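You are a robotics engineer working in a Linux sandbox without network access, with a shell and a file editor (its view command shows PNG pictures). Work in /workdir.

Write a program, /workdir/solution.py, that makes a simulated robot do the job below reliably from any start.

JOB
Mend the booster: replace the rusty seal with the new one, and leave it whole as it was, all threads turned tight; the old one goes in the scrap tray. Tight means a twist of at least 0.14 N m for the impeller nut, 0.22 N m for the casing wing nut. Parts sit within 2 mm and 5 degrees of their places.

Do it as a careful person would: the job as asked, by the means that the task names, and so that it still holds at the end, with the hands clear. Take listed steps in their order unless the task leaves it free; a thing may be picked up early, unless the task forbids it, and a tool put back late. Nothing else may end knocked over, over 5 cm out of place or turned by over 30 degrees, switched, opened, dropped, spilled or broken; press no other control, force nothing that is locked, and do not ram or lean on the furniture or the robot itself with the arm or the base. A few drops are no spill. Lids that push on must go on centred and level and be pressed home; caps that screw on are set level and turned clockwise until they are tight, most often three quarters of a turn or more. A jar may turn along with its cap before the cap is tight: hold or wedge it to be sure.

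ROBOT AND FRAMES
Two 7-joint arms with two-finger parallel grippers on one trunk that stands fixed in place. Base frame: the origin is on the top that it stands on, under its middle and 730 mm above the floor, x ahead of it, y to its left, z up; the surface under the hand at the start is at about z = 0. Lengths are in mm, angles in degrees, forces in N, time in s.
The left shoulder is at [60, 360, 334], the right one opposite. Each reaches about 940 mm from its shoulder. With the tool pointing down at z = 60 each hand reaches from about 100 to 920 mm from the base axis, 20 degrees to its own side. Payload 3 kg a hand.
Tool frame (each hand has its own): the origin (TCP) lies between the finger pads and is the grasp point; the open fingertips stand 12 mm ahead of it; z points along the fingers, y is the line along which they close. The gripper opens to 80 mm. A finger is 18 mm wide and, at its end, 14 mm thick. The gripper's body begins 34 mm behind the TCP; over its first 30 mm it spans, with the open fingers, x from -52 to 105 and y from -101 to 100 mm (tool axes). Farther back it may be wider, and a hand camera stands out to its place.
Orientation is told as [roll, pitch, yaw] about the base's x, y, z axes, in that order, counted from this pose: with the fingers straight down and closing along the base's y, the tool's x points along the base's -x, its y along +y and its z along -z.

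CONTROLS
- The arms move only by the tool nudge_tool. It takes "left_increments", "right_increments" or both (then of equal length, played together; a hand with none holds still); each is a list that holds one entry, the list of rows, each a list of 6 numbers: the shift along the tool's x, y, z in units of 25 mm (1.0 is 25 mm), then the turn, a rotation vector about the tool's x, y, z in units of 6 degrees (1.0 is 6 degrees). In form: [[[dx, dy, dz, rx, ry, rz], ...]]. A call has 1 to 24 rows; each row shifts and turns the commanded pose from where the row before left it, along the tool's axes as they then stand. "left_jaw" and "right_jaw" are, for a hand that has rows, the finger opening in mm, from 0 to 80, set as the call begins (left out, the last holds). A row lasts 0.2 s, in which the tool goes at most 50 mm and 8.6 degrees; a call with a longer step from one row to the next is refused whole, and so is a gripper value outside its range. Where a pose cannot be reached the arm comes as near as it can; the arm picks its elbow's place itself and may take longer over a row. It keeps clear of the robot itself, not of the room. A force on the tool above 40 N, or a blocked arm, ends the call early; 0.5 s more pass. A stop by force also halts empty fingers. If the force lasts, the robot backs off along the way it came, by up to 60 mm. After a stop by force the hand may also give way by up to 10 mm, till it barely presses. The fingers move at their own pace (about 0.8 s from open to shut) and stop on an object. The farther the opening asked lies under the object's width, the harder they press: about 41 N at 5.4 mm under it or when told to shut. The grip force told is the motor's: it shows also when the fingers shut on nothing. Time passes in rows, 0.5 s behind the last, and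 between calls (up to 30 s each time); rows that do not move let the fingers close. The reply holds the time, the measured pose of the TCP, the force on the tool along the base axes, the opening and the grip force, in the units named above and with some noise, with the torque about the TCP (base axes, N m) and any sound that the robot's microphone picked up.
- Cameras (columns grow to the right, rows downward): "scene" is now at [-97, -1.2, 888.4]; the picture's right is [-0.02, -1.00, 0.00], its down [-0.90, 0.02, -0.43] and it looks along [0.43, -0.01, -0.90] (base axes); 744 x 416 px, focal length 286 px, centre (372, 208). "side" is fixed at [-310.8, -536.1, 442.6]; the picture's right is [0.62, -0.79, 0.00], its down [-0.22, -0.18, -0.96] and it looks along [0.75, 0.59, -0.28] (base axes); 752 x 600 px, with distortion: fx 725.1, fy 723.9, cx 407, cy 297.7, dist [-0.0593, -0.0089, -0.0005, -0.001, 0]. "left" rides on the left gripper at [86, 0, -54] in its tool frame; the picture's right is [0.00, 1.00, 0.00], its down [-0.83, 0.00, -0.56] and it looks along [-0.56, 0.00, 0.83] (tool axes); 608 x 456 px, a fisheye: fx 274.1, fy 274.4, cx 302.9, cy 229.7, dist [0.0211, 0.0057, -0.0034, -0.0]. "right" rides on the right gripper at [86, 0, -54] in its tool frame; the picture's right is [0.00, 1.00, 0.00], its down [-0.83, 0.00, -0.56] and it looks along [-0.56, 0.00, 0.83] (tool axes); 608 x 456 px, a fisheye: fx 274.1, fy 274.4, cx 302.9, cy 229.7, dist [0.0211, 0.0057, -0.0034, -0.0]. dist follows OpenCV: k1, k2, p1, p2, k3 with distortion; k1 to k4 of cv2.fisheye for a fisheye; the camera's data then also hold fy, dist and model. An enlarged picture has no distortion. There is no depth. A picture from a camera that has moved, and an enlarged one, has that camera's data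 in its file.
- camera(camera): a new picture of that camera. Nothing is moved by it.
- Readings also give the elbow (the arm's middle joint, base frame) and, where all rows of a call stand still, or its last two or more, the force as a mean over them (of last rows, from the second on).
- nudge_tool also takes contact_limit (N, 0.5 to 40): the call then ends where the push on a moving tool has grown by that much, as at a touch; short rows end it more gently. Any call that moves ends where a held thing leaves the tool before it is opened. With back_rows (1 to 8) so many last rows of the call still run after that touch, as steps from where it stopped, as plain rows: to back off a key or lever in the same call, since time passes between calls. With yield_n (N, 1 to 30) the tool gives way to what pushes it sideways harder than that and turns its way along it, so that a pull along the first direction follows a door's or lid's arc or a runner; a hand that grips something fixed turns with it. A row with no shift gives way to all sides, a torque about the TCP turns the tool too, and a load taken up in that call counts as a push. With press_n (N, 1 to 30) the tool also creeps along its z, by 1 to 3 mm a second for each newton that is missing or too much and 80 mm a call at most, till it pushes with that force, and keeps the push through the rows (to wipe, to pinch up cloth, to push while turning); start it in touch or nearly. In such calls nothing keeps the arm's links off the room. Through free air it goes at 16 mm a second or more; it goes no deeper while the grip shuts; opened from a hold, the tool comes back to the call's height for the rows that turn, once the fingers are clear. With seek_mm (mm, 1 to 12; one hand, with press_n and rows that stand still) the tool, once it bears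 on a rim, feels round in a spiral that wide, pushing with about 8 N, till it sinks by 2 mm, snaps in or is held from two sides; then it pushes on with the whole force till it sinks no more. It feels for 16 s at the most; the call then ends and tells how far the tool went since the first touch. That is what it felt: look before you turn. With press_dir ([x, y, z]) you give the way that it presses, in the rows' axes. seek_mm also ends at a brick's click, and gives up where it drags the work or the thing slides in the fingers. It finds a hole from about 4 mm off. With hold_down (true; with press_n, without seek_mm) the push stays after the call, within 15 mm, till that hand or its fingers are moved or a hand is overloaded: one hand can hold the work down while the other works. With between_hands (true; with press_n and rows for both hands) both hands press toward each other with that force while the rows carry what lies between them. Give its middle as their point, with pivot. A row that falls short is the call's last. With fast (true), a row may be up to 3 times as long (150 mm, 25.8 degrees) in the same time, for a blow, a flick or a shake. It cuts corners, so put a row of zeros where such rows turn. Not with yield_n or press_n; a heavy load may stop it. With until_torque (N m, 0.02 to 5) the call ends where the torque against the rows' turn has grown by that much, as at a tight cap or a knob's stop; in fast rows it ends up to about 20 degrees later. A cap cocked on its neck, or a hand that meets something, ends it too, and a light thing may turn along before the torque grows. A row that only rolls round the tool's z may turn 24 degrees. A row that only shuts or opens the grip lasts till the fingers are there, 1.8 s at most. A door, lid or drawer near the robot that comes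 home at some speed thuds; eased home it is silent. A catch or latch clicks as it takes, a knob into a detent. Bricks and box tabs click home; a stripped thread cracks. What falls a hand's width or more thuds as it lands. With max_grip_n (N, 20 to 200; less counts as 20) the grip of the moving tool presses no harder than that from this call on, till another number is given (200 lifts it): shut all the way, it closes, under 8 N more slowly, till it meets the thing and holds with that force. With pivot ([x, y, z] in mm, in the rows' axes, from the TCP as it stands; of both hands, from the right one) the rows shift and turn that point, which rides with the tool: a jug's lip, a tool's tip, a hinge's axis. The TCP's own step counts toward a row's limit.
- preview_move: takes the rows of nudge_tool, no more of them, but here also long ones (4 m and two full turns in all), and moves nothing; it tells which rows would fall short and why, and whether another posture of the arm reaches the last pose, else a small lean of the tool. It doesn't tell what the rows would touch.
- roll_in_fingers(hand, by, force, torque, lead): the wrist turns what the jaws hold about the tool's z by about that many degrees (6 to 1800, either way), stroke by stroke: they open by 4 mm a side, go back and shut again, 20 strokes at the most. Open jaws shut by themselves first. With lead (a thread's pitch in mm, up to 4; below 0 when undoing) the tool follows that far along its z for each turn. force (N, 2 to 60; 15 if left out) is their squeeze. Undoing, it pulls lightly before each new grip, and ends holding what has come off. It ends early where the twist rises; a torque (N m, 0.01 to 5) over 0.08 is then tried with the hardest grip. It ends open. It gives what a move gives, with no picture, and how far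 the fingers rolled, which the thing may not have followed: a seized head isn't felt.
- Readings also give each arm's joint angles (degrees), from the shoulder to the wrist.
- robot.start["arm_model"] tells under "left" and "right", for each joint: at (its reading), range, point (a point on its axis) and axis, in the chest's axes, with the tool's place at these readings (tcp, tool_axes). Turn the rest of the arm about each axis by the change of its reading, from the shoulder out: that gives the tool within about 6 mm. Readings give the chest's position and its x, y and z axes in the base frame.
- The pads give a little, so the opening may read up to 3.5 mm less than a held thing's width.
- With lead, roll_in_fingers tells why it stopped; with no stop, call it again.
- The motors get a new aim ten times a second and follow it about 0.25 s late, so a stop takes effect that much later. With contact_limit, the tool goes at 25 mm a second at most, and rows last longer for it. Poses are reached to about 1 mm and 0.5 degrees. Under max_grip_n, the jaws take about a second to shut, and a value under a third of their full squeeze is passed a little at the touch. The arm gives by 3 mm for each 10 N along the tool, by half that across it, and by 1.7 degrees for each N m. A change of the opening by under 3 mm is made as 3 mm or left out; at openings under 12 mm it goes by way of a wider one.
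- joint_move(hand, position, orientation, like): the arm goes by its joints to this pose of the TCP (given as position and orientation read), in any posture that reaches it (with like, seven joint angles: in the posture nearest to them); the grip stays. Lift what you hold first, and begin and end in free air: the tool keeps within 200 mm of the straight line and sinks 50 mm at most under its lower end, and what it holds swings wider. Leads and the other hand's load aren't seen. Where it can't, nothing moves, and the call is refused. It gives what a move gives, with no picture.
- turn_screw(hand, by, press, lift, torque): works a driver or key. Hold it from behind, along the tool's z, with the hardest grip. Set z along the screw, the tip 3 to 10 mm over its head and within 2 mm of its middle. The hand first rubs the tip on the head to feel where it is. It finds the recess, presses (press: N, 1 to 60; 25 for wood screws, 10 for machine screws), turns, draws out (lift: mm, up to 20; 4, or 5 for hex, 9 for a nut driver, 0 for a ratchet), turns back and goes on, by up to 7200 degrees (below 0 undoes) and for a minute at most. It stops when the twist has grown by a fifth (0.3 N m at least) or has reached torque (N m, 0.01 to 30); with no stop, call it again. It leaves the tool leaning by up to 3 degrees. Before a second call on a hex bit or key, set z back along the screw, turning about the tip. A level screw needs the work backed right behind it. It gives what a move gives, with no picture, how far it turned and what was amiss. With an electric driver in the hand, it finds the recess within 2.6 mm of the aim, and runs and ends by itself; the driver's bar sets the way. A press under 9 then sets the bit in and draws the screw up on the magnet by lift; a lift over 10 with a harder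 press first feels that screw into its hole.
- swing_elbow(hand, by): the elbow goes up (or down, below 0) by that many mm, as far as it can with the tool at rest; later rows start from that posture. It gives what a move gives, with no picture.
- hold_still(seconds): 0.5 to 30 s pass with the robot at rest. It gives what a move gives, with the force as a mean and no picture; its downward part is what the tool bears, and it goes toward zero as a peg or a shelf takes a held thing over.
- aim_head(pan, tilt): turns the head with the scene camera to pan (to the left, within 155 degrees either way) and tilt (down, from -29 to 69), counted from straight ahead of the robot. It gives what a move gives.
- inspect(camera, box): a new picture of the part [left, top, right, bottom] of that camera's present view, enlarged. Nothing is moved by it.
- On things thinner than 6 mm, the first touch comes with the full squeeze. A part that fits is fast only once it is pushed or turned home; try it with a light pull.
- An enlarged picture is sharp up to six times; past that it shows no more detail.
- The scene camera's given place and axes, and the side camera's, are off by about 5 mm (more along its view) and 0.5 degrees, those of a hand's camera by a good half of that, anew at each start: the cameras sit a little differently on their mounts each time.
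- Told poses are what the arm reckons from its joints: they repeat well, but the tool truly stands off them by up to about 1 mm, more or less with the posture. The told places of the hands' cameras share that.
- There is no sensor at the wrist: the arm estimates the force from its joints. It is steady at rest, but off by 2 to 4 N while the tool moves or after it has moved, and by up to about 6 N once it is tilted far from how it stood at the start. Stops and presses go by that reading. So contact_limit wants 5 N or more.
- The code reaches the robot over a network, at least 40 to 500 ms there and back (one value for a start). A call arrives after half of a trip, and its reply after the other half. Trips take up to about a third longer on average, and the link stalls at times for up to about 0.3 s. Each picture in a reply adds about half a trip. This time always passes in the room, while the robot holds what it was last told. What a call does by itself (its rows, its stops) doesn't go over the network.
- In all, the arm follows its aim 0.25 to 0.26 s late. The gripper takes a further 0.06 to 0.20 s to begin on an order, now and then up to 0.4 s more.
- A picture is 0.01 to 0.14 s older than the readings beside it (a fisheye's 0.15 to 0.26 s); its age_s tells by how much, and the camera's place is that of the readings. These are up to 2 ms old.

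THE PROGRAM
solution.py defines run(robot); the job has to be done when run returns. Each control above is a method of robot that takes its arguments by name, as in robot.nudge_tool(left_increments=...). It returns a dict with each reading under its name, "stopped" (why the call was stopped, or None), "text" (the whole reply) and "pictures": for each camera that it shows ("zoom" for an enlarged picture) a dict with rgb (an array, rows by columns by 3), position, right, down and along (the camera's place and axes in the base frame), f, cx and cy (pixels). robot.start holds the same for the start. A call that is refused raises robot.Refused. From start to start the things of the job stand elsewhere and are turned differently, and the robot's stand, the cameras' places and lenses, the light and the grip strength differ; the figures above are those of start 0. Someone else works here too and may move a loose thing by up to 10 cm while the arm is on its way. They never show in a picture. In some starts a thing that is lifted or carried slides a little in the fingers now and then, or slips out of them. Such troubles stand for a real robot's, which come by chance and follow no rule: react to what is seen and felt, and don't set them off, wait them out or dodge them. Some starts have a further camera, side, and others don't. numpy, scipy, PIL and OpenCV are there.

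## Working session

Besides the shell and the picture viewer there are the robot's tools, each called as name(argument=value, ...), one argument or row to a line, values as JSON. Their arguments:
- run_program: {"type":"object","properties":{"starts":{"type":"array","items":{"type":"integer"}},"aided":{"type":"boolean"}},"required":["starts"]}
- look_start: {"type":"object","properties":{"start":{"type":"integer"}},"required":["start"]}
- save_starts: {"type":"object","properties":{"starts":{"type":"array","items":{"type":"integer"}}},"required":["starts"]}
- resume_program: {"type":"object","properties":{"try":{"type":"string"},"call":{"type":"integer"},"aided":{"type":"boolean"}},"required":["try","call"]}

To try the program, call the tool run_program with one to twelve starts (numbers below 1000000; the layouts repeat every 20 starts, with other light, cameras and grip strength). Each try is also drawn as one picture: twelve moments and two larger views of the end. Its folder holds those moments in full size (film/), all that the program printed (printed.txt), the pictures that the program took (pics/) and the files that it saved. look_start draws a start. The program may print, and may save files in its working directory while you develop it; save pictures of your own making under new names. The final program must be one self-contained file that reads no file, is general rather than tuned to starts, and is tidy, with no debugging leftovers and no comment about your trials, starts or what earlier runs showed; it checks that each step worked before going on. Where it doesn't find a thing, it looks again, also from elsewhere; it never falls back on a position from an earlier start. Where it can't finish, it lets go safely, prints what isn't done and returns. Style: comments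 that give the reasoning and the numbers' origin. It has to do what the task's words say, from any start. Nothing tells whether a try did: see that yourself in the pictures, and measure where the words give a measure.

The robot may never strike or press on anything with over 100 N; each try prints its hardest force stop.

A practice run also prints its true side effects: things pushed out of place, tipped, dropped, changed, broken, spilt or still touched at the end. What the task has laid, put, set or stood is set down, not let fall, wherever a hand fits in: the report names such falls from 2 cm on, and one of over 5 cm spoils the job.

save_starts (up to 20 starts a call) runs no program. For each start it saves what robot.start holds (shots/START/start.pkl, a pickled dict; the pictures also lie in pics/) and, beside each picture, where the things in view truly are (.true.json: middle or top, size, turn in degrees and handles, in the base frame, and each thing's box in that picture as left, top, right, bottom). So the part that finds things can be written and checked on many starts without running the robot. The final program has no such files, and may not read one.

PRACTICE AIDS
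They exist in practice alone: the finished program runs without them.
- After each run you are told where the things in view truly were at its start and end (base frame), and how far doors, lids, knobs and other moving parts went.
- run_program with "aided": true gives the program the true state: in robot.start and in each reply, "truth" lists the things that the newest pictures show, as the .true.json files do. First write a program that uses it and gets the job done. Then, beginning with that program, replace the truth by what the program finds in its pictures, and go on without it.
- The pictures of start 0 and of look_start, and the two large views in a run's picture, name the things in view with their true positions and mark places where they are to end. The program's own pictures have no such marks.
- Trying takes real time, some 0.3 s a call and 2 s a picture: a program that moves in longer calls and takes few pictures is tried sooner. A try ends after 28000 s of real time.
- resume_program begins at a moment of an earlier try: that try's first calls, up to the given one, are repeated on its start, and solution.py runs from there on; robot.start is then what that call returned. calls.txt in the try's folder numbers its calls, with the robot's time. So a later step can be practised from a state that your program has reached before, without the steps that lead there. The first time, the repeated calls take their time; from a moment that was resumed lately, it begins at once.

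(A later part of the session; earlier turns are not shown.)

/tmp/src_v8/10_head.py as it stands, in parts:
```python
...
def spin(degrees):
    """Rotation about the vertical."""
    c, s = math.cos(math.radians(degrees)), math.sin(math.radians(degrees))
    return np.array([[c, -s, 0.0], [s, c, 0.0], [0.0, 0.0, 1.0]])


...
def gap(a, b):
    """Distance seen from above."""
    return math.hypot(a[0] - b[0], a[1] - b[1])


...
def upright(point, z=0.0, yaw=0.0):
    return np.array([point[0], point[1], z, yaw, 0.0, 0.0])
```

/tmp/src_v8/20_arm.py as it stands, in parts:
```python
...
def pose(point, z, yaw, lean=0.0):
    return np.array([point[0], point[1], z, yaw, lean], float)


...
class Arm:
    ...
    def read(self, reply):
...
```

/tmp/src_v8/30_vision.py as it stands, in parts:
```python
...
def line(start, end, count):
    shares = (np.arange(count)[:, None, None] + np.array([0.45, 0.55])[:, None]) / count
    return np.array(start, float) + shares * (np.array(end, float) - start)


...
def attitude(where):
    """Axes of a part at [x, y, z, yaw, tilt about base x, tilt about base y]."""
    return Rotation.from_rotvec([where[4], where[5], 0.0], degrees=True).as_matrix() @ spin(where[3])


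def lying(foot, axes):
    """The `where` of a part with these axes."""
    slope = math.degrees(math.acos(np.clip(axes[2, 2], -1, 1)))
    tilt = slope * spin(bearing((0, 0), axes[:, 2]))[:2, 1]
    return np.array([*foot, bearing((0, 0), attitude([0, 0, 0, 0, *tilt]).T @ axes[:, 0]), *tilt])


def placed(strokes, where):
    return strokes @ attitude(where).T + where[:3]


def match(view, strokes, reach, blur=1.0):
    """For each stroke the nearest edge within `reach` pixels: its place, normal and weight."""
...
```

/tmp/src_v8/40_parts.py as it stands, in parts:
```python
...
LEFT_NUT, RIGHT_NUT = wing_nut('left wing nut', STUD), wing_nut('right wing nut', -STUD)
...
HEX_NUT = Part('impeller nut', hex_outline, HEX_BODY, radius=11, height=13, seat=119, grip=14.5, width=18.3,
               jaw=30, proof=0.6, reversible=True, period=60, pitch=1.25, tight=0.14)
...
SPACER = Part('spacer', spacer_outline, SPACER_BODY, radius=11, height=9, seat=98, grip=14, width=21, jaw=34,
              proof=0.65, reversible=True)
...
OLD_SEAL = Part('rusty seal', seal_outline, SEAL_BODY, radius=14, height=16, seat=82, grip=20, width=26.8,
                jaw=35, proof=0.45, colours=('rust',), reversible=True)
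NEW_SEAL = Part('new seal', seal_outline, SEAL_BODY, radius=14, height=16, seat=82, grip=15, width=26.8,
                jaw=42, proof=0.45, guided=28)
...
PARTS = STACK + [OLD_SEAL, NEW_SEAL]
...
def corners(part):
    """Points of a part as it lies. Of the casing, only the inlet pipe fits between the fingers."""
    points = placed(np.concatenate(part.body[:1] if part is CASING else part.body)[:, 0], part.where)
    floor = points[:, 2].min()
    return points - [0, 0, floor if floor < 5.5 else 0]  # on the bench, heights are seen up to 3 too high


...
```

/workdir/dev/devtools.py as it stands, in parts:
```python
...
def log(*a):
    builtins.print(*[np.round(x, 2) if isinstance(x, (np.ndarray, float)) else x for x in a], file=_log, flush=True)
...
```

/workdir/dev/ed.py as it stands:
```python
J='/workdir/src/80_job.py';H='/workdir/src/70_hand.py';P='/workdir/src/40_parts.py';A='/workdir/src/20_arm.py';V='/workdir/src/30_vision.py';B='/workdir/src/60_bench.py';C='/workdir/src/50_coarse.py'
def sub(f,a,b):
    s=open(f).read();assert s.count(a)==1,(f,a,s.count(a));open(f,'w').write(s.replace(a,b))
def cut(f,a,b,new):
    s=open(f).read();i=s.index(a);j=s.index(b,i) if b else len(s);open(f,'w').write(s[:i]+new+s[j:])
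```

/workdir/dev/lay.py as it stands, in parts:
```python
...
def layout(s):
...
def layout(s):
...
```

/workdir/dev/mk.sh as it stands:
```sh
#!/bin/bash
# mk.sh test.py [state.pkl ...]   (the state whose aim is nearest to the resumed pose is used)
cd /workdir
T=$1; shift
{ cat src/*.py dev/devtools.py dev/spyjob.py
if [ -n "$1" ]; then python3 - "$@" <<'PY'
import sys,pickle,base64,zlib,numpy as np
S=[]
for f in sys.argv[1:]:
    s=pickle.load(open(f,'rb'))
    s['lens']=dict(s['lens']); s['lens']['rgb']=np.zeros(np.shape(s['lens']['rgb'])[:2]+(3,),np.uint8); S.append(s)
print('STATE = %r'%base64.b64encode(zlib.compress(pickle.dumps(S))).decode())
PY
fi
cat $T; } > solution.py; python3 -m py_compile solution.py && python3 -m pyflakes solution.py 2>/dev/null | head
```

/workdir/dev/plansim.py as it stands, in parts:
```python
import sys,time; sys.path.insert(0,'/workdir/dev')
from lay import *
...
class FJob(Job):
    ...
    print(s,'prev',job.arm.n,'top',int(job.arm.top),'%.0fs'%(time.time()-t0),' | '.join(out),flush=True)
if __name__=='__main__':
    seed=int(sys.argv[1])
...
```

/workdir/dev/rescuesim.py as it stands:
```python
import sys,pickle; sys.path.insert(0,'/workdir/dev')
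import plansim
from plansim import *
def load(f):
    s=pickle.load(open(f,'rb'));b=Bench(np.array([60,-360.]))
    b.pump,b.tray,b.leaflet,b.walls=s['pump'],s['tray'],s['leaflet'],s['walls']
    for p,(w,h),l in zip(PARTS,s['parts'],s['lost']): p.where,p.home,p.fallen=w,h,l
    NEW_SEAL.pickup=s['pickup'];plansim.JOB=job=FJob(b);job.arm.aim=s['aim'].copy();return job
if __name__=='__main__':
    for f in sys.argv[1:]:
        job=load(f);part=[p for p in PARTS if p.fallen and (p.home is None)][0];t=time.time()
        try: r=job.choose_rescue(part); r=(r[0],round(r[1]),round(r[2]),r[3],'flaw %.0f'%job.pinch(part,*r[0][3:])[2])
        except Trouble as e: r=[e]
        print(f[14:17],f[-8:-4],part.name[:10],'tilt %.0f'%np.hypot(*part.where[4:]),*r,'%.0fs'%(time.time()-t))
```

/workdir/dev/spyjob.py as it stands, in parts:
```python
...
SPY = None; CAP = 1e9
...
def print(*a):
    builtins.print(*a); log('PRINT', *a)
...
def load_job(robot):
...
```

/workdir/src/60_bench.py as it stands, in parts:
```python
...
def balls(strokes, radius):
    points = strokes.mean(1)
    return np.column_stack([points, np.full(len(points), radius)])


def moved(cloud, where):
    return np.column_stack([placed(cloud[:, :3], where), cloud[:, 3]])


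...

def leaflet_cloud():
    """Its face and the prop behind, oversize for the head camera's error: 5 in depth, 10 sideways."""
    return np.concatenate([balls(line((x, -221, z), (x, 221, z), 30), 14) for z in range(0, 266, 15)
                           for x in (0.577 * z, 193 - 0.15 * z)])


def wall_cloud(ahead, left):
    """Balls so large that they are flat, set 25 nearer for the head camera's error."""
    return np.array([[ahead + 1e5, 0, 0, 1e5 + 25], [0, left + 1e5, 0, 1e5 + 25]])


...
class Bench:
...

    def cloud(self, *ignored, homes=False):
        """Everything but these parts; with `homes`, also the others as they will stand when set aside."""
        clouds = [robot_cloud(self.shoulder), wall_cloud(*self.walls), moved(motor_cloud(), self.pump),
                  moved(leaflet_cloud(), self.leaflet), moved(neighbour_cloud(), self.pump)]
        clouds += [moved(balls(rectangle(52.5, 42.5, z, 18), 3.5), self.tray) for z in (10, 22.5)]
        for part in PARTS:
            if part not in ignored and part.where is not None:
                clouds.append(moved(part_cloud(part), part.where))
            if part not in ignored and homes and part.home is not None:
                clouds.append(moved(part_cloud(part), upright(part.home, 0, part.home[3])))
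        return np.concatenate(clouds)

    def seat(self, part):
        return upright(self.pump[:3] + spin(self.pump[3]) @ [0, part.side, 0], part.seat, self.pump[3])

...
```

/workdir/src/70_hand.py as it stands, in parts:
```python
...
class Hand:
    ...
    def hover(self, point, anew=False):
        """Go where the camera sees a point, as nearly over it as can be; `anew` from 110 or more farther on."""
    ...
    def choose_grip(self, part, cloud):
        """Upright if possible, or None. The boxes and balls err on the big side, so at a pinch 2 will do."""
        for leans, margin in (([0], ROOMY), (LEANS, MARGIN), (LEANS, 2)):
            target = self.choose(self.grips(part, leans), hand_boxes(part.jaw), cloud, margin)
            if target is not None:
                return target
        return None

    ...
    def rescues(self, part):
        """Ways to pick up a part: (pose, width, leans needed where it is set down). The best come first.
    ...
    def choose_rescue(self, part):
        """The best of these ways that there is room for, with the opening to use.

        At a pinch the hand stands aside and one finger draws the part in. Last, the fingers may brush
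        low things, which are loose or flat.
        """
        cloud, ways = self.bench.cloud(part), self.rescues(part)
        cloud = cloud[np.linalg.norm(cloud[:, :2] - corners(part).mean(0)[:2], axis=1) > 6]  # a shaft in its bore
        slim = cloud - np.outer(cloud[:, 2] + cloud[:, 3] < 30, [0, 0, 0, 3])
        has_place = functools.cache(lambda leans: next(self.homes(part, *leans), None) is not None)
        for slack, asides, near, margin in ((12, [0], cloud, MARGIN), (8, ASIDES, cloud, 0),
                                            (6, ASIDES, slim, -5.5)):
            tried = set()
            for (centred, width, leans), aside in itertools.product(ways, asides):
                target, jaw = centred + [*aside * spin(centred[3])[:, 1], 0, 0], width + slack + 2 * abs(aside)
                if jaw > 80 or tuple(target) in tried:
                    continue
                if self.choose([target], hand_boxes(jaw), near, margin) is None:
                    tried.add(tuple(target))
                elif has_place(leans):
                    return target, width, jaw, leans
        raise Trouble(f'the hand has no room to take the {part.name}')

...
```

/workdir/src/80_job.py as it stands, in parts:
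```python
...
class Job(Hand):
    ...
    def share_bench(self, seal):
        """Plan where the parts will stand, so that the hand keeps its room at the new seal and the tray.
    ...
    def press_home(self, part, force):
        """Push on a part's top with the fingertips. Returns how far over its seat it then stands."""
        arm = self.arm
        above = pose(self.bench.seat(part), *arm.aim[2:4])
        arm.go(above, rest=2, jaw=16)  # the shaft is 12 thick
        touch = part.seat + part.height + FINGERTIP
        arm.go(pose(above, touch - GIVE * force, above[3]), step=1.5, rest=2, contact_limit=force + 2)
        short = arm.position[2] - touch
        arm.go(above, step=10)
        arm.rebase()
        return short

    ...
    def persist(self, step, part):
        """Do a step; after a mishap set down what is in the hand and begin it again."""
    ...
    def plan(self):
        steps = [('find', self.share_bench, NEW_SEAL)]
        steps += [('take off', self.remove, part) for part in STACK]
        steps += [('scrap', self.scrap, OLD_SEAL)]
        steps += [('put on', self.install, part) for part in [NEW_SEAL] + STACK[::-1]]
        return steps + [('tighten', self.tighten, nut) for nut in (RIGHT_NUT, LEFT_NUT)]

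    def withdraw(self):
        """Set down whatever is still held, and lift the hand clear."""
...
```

```bash
cd /workdir && cat > dev/roommap.py <<'E'
# how often can a part that has bounced / rolled somewhere be taken?   roommap.py A B  (sample numbers)
import sys,pickle; sys.path.insert(0,'/workdir/dev')
import plansim
from plansim import *
def true_block(b,p,r):
    """'' if free, else the thing that the part would be inside"""
    q=p[:2]-b.pump[:2]
    if abs(q[0])<62+r and abs(q[1])<70+r: return 'pump'
    q=(np.append(p[:2]-b.tray[:2],0)@spin(b.tray[3]))
    if abs(q[0])<54.5+r and abs(q[1])<44.5+r: return 'tray'
    q=(np.append(p[:2]-b.leaflet[:2],0)@spin(b.leaflet[3]))
    if -r*0.6<q[0]<193+r and abs(q[1])<210+r: return 'leaflet'
    if gap(p,(0,0))<40+r: return 'post'
    if min(gap(p,(60,360)),gap(p,(60,-360)))<110+r: return 'base'
    for o in PARTS:
        if o.where is not None and o.where[2]<50 and gap(o.where,p)<min(o.radius,42)+r: return 'part'
    return ''
PLAN={}
def case(n):
    r=np.random.default_rng(n); s=n%20; b=layout(s); plansim.JOB=job=FJob(b)
    f='/tmp/plan_%d.pkl'%s
    if not os.path.exists(f):
        job.hover(b.tray); job.share_bench(NEW_SEAL); pickle.dump([(p.home,p.pickup) for p in PARTS],open(f,'wb'))
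    for p,(h,u) in zip(PARTS,pickle.load(open(f,'rb'))): p.home,p.pickup,p.fallen=h,u,False
    part=[LEFT_NUT,RIGHT_NUT,HEX_NUT,SPACER,OLD_SEAL,NEW_SEAL,HEX_NUT,SPACER][r.integers(8)]
    for p in PARTS[:PARTS.index(part)]:
        if p.home is not None: p.where=upright(p.home,0,p.home[3])
    end=part.where if part is NEW_SEAL else part.home
    src=b.seat(part)[:3]; t=r.choice([0,1,r.uniform()]); p=np.append(src[:2]+(end[:2]-src[:2])*t,0); part.where=None
    d=spin(r.uniform(0,360))[:,0]; rad=min(part.radius,14)
    while true_block(b,p,rad): p=p+d*2
    why=''
    for i in range(int(r.uniform(10,170)/2)):
        why=true_block(b,p+d*2,rad)
        if why:
            back=p-d*r.exponential(20)
            if not true_block(b,back,rad): p=back
            break
        p=p+d*2
    tilt=r.choice([0,117,180],p=[.3,.5,.2]) if part.side else r.choice([0,90],p=[.6,.4])
    ax=attitude([0,0,0,0,*spin(h:=r.uniform(0,360))[:2,0]*tilt])@spin(h)
    part.where=lying(p+[0,0,30]-ax[:,2]*part.height/2,ax)
    part.where[2]-=placed(np.concatenate(part.body)[:,0],part.where)[:,2].min()
    job.arm.aim=pose(b.pump,215,90)
    return job,part,p,tilt,why
def attempt(job,part,tilt):
    if tilt==0 and job.choose_grip(part,job.bench.cloud(part)) is not None: return 'grip'
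    part.fallen,part.home=True,None
    try: x=job.choose_rescue(part); return 'rescue lean %d'%x[0][4]
    except Trouble as e: return 'FAIL'
if __name__=='__main__':
    for n in map(int,sys.argv[1:]):
        job,part,p,tilt,why=case(n); t=time.time(); b=job.bench
        res=attempt(job,part,tilt)
        print(n,res,part.name,'tilt',tilt,why,'rel',np.round(p[:2]-b.pump[:2]),'leaf',np.round((np.append(p[:2]-b.leaflet[:2],0)@spin(b.leaflet[3]))[:2]),'tray %.0f'%gap(p,b.tray),'span %.0f'%gap(p,b.shoulder),'%.0fs'%(time.time()-t),flush=True)
E
cat > dev/rm.sh <<'E'
export OMP_NUM_THREADS=1; cd /workdir; A=""; B=""; i=0; for n in "$@"; do if [ $((i%2)) = 0 ]; then A="$A $n"; else B="$B $n"; fi; i=$((i+1)); done
(python3 dev/roommap.py $A > /tmp/a.txt 2>&1 &  python3 dev/roommap.py $B > /tmp/b.txt 2>&1; wait); cat /tmp/a.txt /tmp/b.txt | sort -n > /tmp/room.txt; grep "FAIL\|Err" /tmp/room.txt; wc -l < /tmp/room.txt
E
time bash dev/rm.sh $(seq 0 159)
```

```text
14 FAIL right wing nut tilt 117 tray rel [ 39. -85.] leaf [-134. -192.] tray 74 span 463 0s
15 FAIL spacer tilt 0  rel [  60. -313.] leaf [ -14. -347.] tray 198 span 318 1s
21 FAIL impeller nut tilt 90  rel [  55. -253.] leaf [ -93. -314.] tray 92 span 315 0s
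33 FAIL spacer tilt 0  rel [ 162. -242.] leaf [ -12. -144.] tray 166 span 373 2s
43 FAIL rusty seal tilt 0  rel [ 183. -163.] leaf [ 130. -259.] tray 206 span 422 2s
60 FAIL right wing nut tilt 117 leaflet rel [121. -15.] leaf [-10. -37.] tray 195 span 531 0s
75 FAIL new seal tilt 90  rel [-160. -268.] leaf [-236. -310.] tray 180 span 157 0s
79 FAIL left wing nut tilt 0  rel [ 89. -12.] leaf [-63. -91.] tray 147 span 513 1s
80 FAIL spacer tilt 0 leaflet rel [101.  16.] leaf [-34. -10.] tray 204 span 541 2s
93 FAIL spacer tilt 0 pump rel [-55. -85.] leaf [-232.    9.] tray 101 span 299 1s
94 FAIL left wing nut tilt 117  rel [ -28. -102.] leaf [-199. -217.] tray 72 span 410 0s
100 FAIL impeller nut tilt 90  rel [ 118. -214.] leaf [  19. -234.] tray 159 span 408 1s
116 FAIL right wing nut tilt 117 leaflet rel [146. -98.] leaf [-31. -84.] tray 182 span 561 0s
125 FAIL spacer tilt 90 pump rel [  9. -83.] leaf [-187. -124.] tray 73 span 420 1s
152 FAIL new seal tilt 90 leaflet rel [89. 29.] leaf [-10. 135.] tray 201 span 557 1s
159 FAIL spacer tilt 0 tray rel [ 143. -156.] leaf [   6. -228.] tray 110 span 459 2s
160
real	5m17.793s
user	10m14.887s
sys	0m1.623s
```

```bash
cd /workdir && cat > dev/slips.py <<'E'
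import re,glob,sys
for f in sorted(sum((glob.glob('runs/%s_start*/log.txt'%r) for r in sys.argv[1:]),[])):
    L=open(f).read().split('\n'); step=''; tg=None
    for i,l in enumerate(L):
        if l.startswith('STEP'): step=l[5:]
        m=re.match(r'\s+#(\d+) t(\d+) nudge r (\d+) (.*?)\[([^]]*)\]',l)
        if not m: continue
        if 'jaw=0.0' in l: tg=int(m.group(2)); pg=m.group(5); ng=int(m.group(1))
        if 'left the tool' in l: print(f[5:17],step,'| grip at',pg,'| lost at',m.group(5),'after %ds'%(int(m.group(2))-tg),'call',m.group(1),'(+%d)'%(int(m.group(1))-ng))
E
python3 dev/slips.py 025 028 033 036 040 050
```

```text
028_start236 install impeller 338 | grip at 390.6, -45.0, 14.8 | lost at 390.1, -45.4, 145.0 after 1s call 353 (+1)
028_start236 install casing 449 | grip at 540.2, -194.6, 61.9 | lost at 539.9, -195.1, 214.8 after 2s call 464 (+1)
028_start236 install casing 449 | grip at 611.7, -161.5, 66.2 | lost at 575.2, -207.5, 197.0 after 2s call 512 (+1)
033_start241 remove impeller nut 160 | grip at 305.0, -9.8, 140.3 | lost at 305.1, -10.4, 215.8 after 3s call 204 (+2)
033_start243 install left wing nut 615 | grip at 540.4, -359.5, 14.2 | lost at 540.6, -360.4, 214.7 after 2s call 632 (+1)
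033_start244 remove impeller nut 263 | grip at 305.0, 40.1, 140.7 | lost at 305.0, 40.0, 215.0 after 2s call 308 (+2)
036_start241 remove impeller 244 | grip at 304.8, -9.8, 121.5 | lost at 304.0, -10.0, 164.7 after 5s call 263 (+2)
036_start335 install new seal 931 | grip at 404.5, -360.1, 15.6 | lost at 403.6, -358.9, 151.7 after 1s call 1612 (+1)
040_start366 remove left wing nut 38 | grip at 305.1, -1.5, 147.3 | lost at 381.6, -379.9, 182.7 after 7s call 84 (+4)
040_start376 install casing 792 | grip at 444.5, -214.6, 62.2 | lost at 444.0, -215.0, 170.4 after 1s call 855 (+1)
050_start412 remove impeller 258 | grip at 254.9, 90.4, 121.6 | lost at 255.0, 90.0, 151.3 after 2s call 275 (+1)
050_start415 install impeller 1649 | grip at 179.5, -15.0, 14.1 | lost at 179.8, -14.3, 159.8 after 1s call 1669 (+1)
050_start415 install right wing nut 1858 | grip at 420.6, -403.8, 13.9 | lost at 393.0, -313.4, 164.0 after 4s call 1878 (+3)
050_start424 remove spacer 278 | grip at 305.1, 39.7, 111.9 | lost at 374.1, -149.9, 163.7 after 8s call 296 (+4)
```

```bash
cd /workdir && python3 - <<'E'
import sys; sys.path.insert(0,'dev')
from ed import *
cut(B,"def leaflet_cloud","def wall_cloud",'''def leaflet_cloud(slim=False):
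    """Its face and the prop behind, oversize for the head camera's error; `slim` is true size low down."""
    sizes = {z: np.interp(z, (100, 200), (0 if slim else 14, 14)) for z in range(0, 266, 15)}
    return np.concatenate([balls(line((x, -207 - size, z), (x, 207 + size, z), 30), size)
                           for z, size in sizes.items() for x in (0.577 * z, 193 - 0.15 * z)])


''')
sub(B,"def cloud(self, *ignored, homes=False):","def cloud(self, *ignored, homes=False, slim=False):")
sub(B,"moved(leaflet_cloud(), self.leaflet)","moved(leaflet_cloud(slim), self.leaflet)")
sub(H,"""        cloud, ways = self.bench.cloud(part), self.rescues(part)
        cloud = cloud[np.linalg.norm(cloud[:, :2] - corners(part).mean(0)[:2], axis=1) > 6]  # a shaft in its bore
        slim = cloud - np.outer(cloud[:, 2] + cloud[:, 3] < 30, [0, 0, 0, 3])
""","""        ways, bore = self.rescues(part), corners(part).mean(0)[:2]  # the shaft may be in that
        cloud, slim = (each[np.linalg.norm(each[:, :2] - bore, axis=1) > 6]
                       for each in (self.bench.cloud(part), self.bench.cloud(part, slim=True)))
        slim[slim[:, 2] + slim[:, 3] < 30, 3] -= 3
""")
sub(J,"step=1.5, rest=2, contact_limit=force + 2","step=0.8, rest=2, contact_limit=force + 2")
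E
bash dev/rm.sh 14 15 21 33 43 60 75 79 80 93 94 100 116 125 152 159; grep -v FAIL /tmp/room.txt; python3 dev/rescuesim.py runs/050_start424/state_hold_393.pkl
```

```text
14 FAIL right wing nut tilt 117 tray rel [ 39. -85.] leaf [-134. -192.] tray 74 span 463 0s
15 FAIL spacer tilt 0  rel [  60. -313.] leaf [ -14. -347.] tray 198 span 318 1s
21 FAIL impeller nut tilt 90  rel [  55. -253.] leaf [ -93. -314.] tray 92 span 315 0s
43 FAIL rusty seal tilt 0  rel [ 183. -163.] leaf [ 130. -259.] tray 206 span 422 2s
60 FAIL right wing nut tilt 117 leaflet rel [121. -15.] leaf [-10. -37.] tray 195 span 531 0s
75 FAIL new seal tilt 90  rel [-160. -268.] leaf [-236. -310.] tray 180 span 157 0s
80 FAIL spacer tilt 0 leaflet rel [101.  16.] leaf [-34. -10.] tray 204 span 541 2s
93 FAIL spacer tilt 0 pump rel [-55. -85.] leaf [-232.    9.] tray 101 span 299 1s
94 FAIL left wing nut tilt 117  rel [ -28. -102.] leaf [-199. -217.] tray 72 span 410 0s
125 FAIL spacer tilt 90 pump rel [  9. -83.] leaf [-187. -124.] tray 73 span 420 1s
152 FAIL new seal tilt 90 leaflet rel [89. 29.] leaf [-10. 135.] tray 201 span 557 1s
16
33 rescue lean 0 spacer tilt 0  rel [ 162. -242.] leaf [ -12. -144.] tray 166 span 373 1s
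79 rescue lean -15 left wing nut tilt 0  rel [ 89. -12.] leaf [-63. -91.] tray 147 span 513 1s
100 rescue lean 0 impeller nut tilt 90  rel [ 118. -214.] leaf [  19. -234.] tray 159 span 408 1s
116 rescue lean -15 right wing nut tilt 117 leaflet rel [146. -98.] leaf [-31. -84.] tray 182 span 561 1s
159 rescue lean 0 spacer tilt 0 tray rel [ 143. -156.] leaf [   6. -228.] tray 110 span 459 2s
424 _393 spacer tilt 0 [381.13 -25.09  12.4  150.     0.  ] 22 68 (0,) flaw 1 1s
```

```bash
cd /workdir && cat dev/t41.py; grep -n "^#\?39[0-4]\b" runs/050_start424/calls.txt | head; tail -4 runs/050_start424/calls.txt | cut -c1-200; grep -c preview runs/050_start415/log.txt; grep -n "STEP\|PRINT\|HOMES" runs/050_start415/log.txt | cut -c1-150
```

```text
CAP = 400
def run(robot):
    job = load_job(robot)
    part = [p for p in PARTS if p.fallen][0]
    step = job.scrap if part is OLD_SEAL else job.install if OLD_SEAL.where[2] < 50 else job.remove
    try:
        job.persist(step, part); print('DONE', step.__name__, part.name, SPY.n)
    except Trouble as e: print('TROUBLE', part.name, e)
    job.withdraw()
390:390 664.5 s nudge_tool
391:391 664.7 s inspect
392:392 665.1 s inspect
393:393 665.5 s inspect
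394:394 668.9 s nudge_tool
391 664.7 s inspect
392 665.1 s inspect
393 665.5 s inspect
394 668.9 s nudge_tool
1324
26:STEP share_bench new seal 25
635:HOMES ('left wing nut', array([ 570. , -315. ,   14.5,   30. ,    0. ])) ('right wing nut', array([ 420. , -405. ,   14.5,   80. ,    0. ])) ('cas
636:STEP remove left wing nut 632
698:STEP remove right wing nut 691
757:STEP remove casing 747
792:STEP remove impeller nut 779
850:STEP remove impeller 834
884:STEP remove spacer 865
919:STEP scrap rusty seal 897
959:STEP install new seal 934
1649:STEP install spacer 1615
1689:STEP install impeller 1649
1712:PRINT Trying again: the impeller slipped out of the fingers.
1764:STEP install impeller nut 1712
1847:STEP install casing 1789
1874:PRINT Trying again: the casing has slid in the fingers.
1927:STEP install right wing nut 1858
1950:PRINT Trying again: the right wing nut slipped out of the fingers.
2085:STEP install left wing nut 2002
2178:STEP tighten right wing nut 2089
2207:STEP tighten left wing nut 2115
2234:PRINT The booster is mended.
```

```bash
cd /workdir && cat > dev/t43.py <<'E'
def run(robot):
    job = load_job(robot)
    part = [p for p in PARTS if p.fallen][0]
    step = job.scrap if part is OLD_SEAL else job.install if OLD_SEAL.where[2] < 50 else job.remove
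    steps = job.plan(); steps = steps[[s[1:] for s in steps].index((step, part)):]
    try:
        for s in steps[:STEPS]: job.persist(*s[1:]); print('DONE', s[0], s[2].name, SPY.n)
    except Trouble as e: print('TROUBLE', e)
    job.withdraw()
STEPS = 4
E
bash dev/mk.sh dev/t43.py runs/050_start424/state_hold_393.pkl
```

```text
(no output)
```

resume_program(
  try="050_start424",
  call=393,
  aided=true,
)

```text
start 424: the program ran to its end; ended at 1027 s after 277 calls; force stops 0; side effects: none; picture: runs/051_start424/film.png
truly, at the start (base frame, mm): new seal middle [143.0, 265.0, 8.0], turned 28.0 degrees; blue booster casing middle [294.0, 40.0, 116.0], turned -90.0 degrees; casing wing nut middle [305.0, 98.0, 137.0], turned -90.0 degrees; casing wing nut middle [305.0, -18.0, 137.0], turned -90.0 degrees; scrap tray top [285.0, -160.0, 4.0], turned -90.0 degrees; booster pump leaflet middle [545.0, 5.0, 133.0], turned -95.0 degrees; scrap tray middle [285.0, -160.0, 13.0], turned -90.0 degrees
truly, at the end (base frame, mm): new seal middle [305.0, 40.0, 90.0], turned 9.0 degrees; white seal spacer middle [305.0, 40.0, 103.0], turned 67.0 degrees; closed pump impeller middle [195.0, -59.0, 6.0], turned -100.0 degrees; blue booster casing middle [383.0, -310.0, 34.0], turned -30.0 degrees; casing wing nut middle [390.0, -420.0, 10.0], turned -125.0 degrees; casing wing nut middle [165.0, 15.0, 10.0], turned -130.0 degrees; rusty seal middle [296.0, -160.0, 12.0], turned -150.0 degrees; scrap tray top [285.0, -160.0, 4.0], turned -90.0 degrees; booster pump leaflet middle [546.0, 4.0, 133.0], turned -95.0 degrees; scrap tray middle [285.0, -160.0, 13.0], turned -90.0 degrees
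salvage spacer tilt 0 lean 0 (0,) 19
DONE take off spacer 75
DONE scrap rusty seal 107
DONE put on new seal 235
DONE put on spacer 276
```

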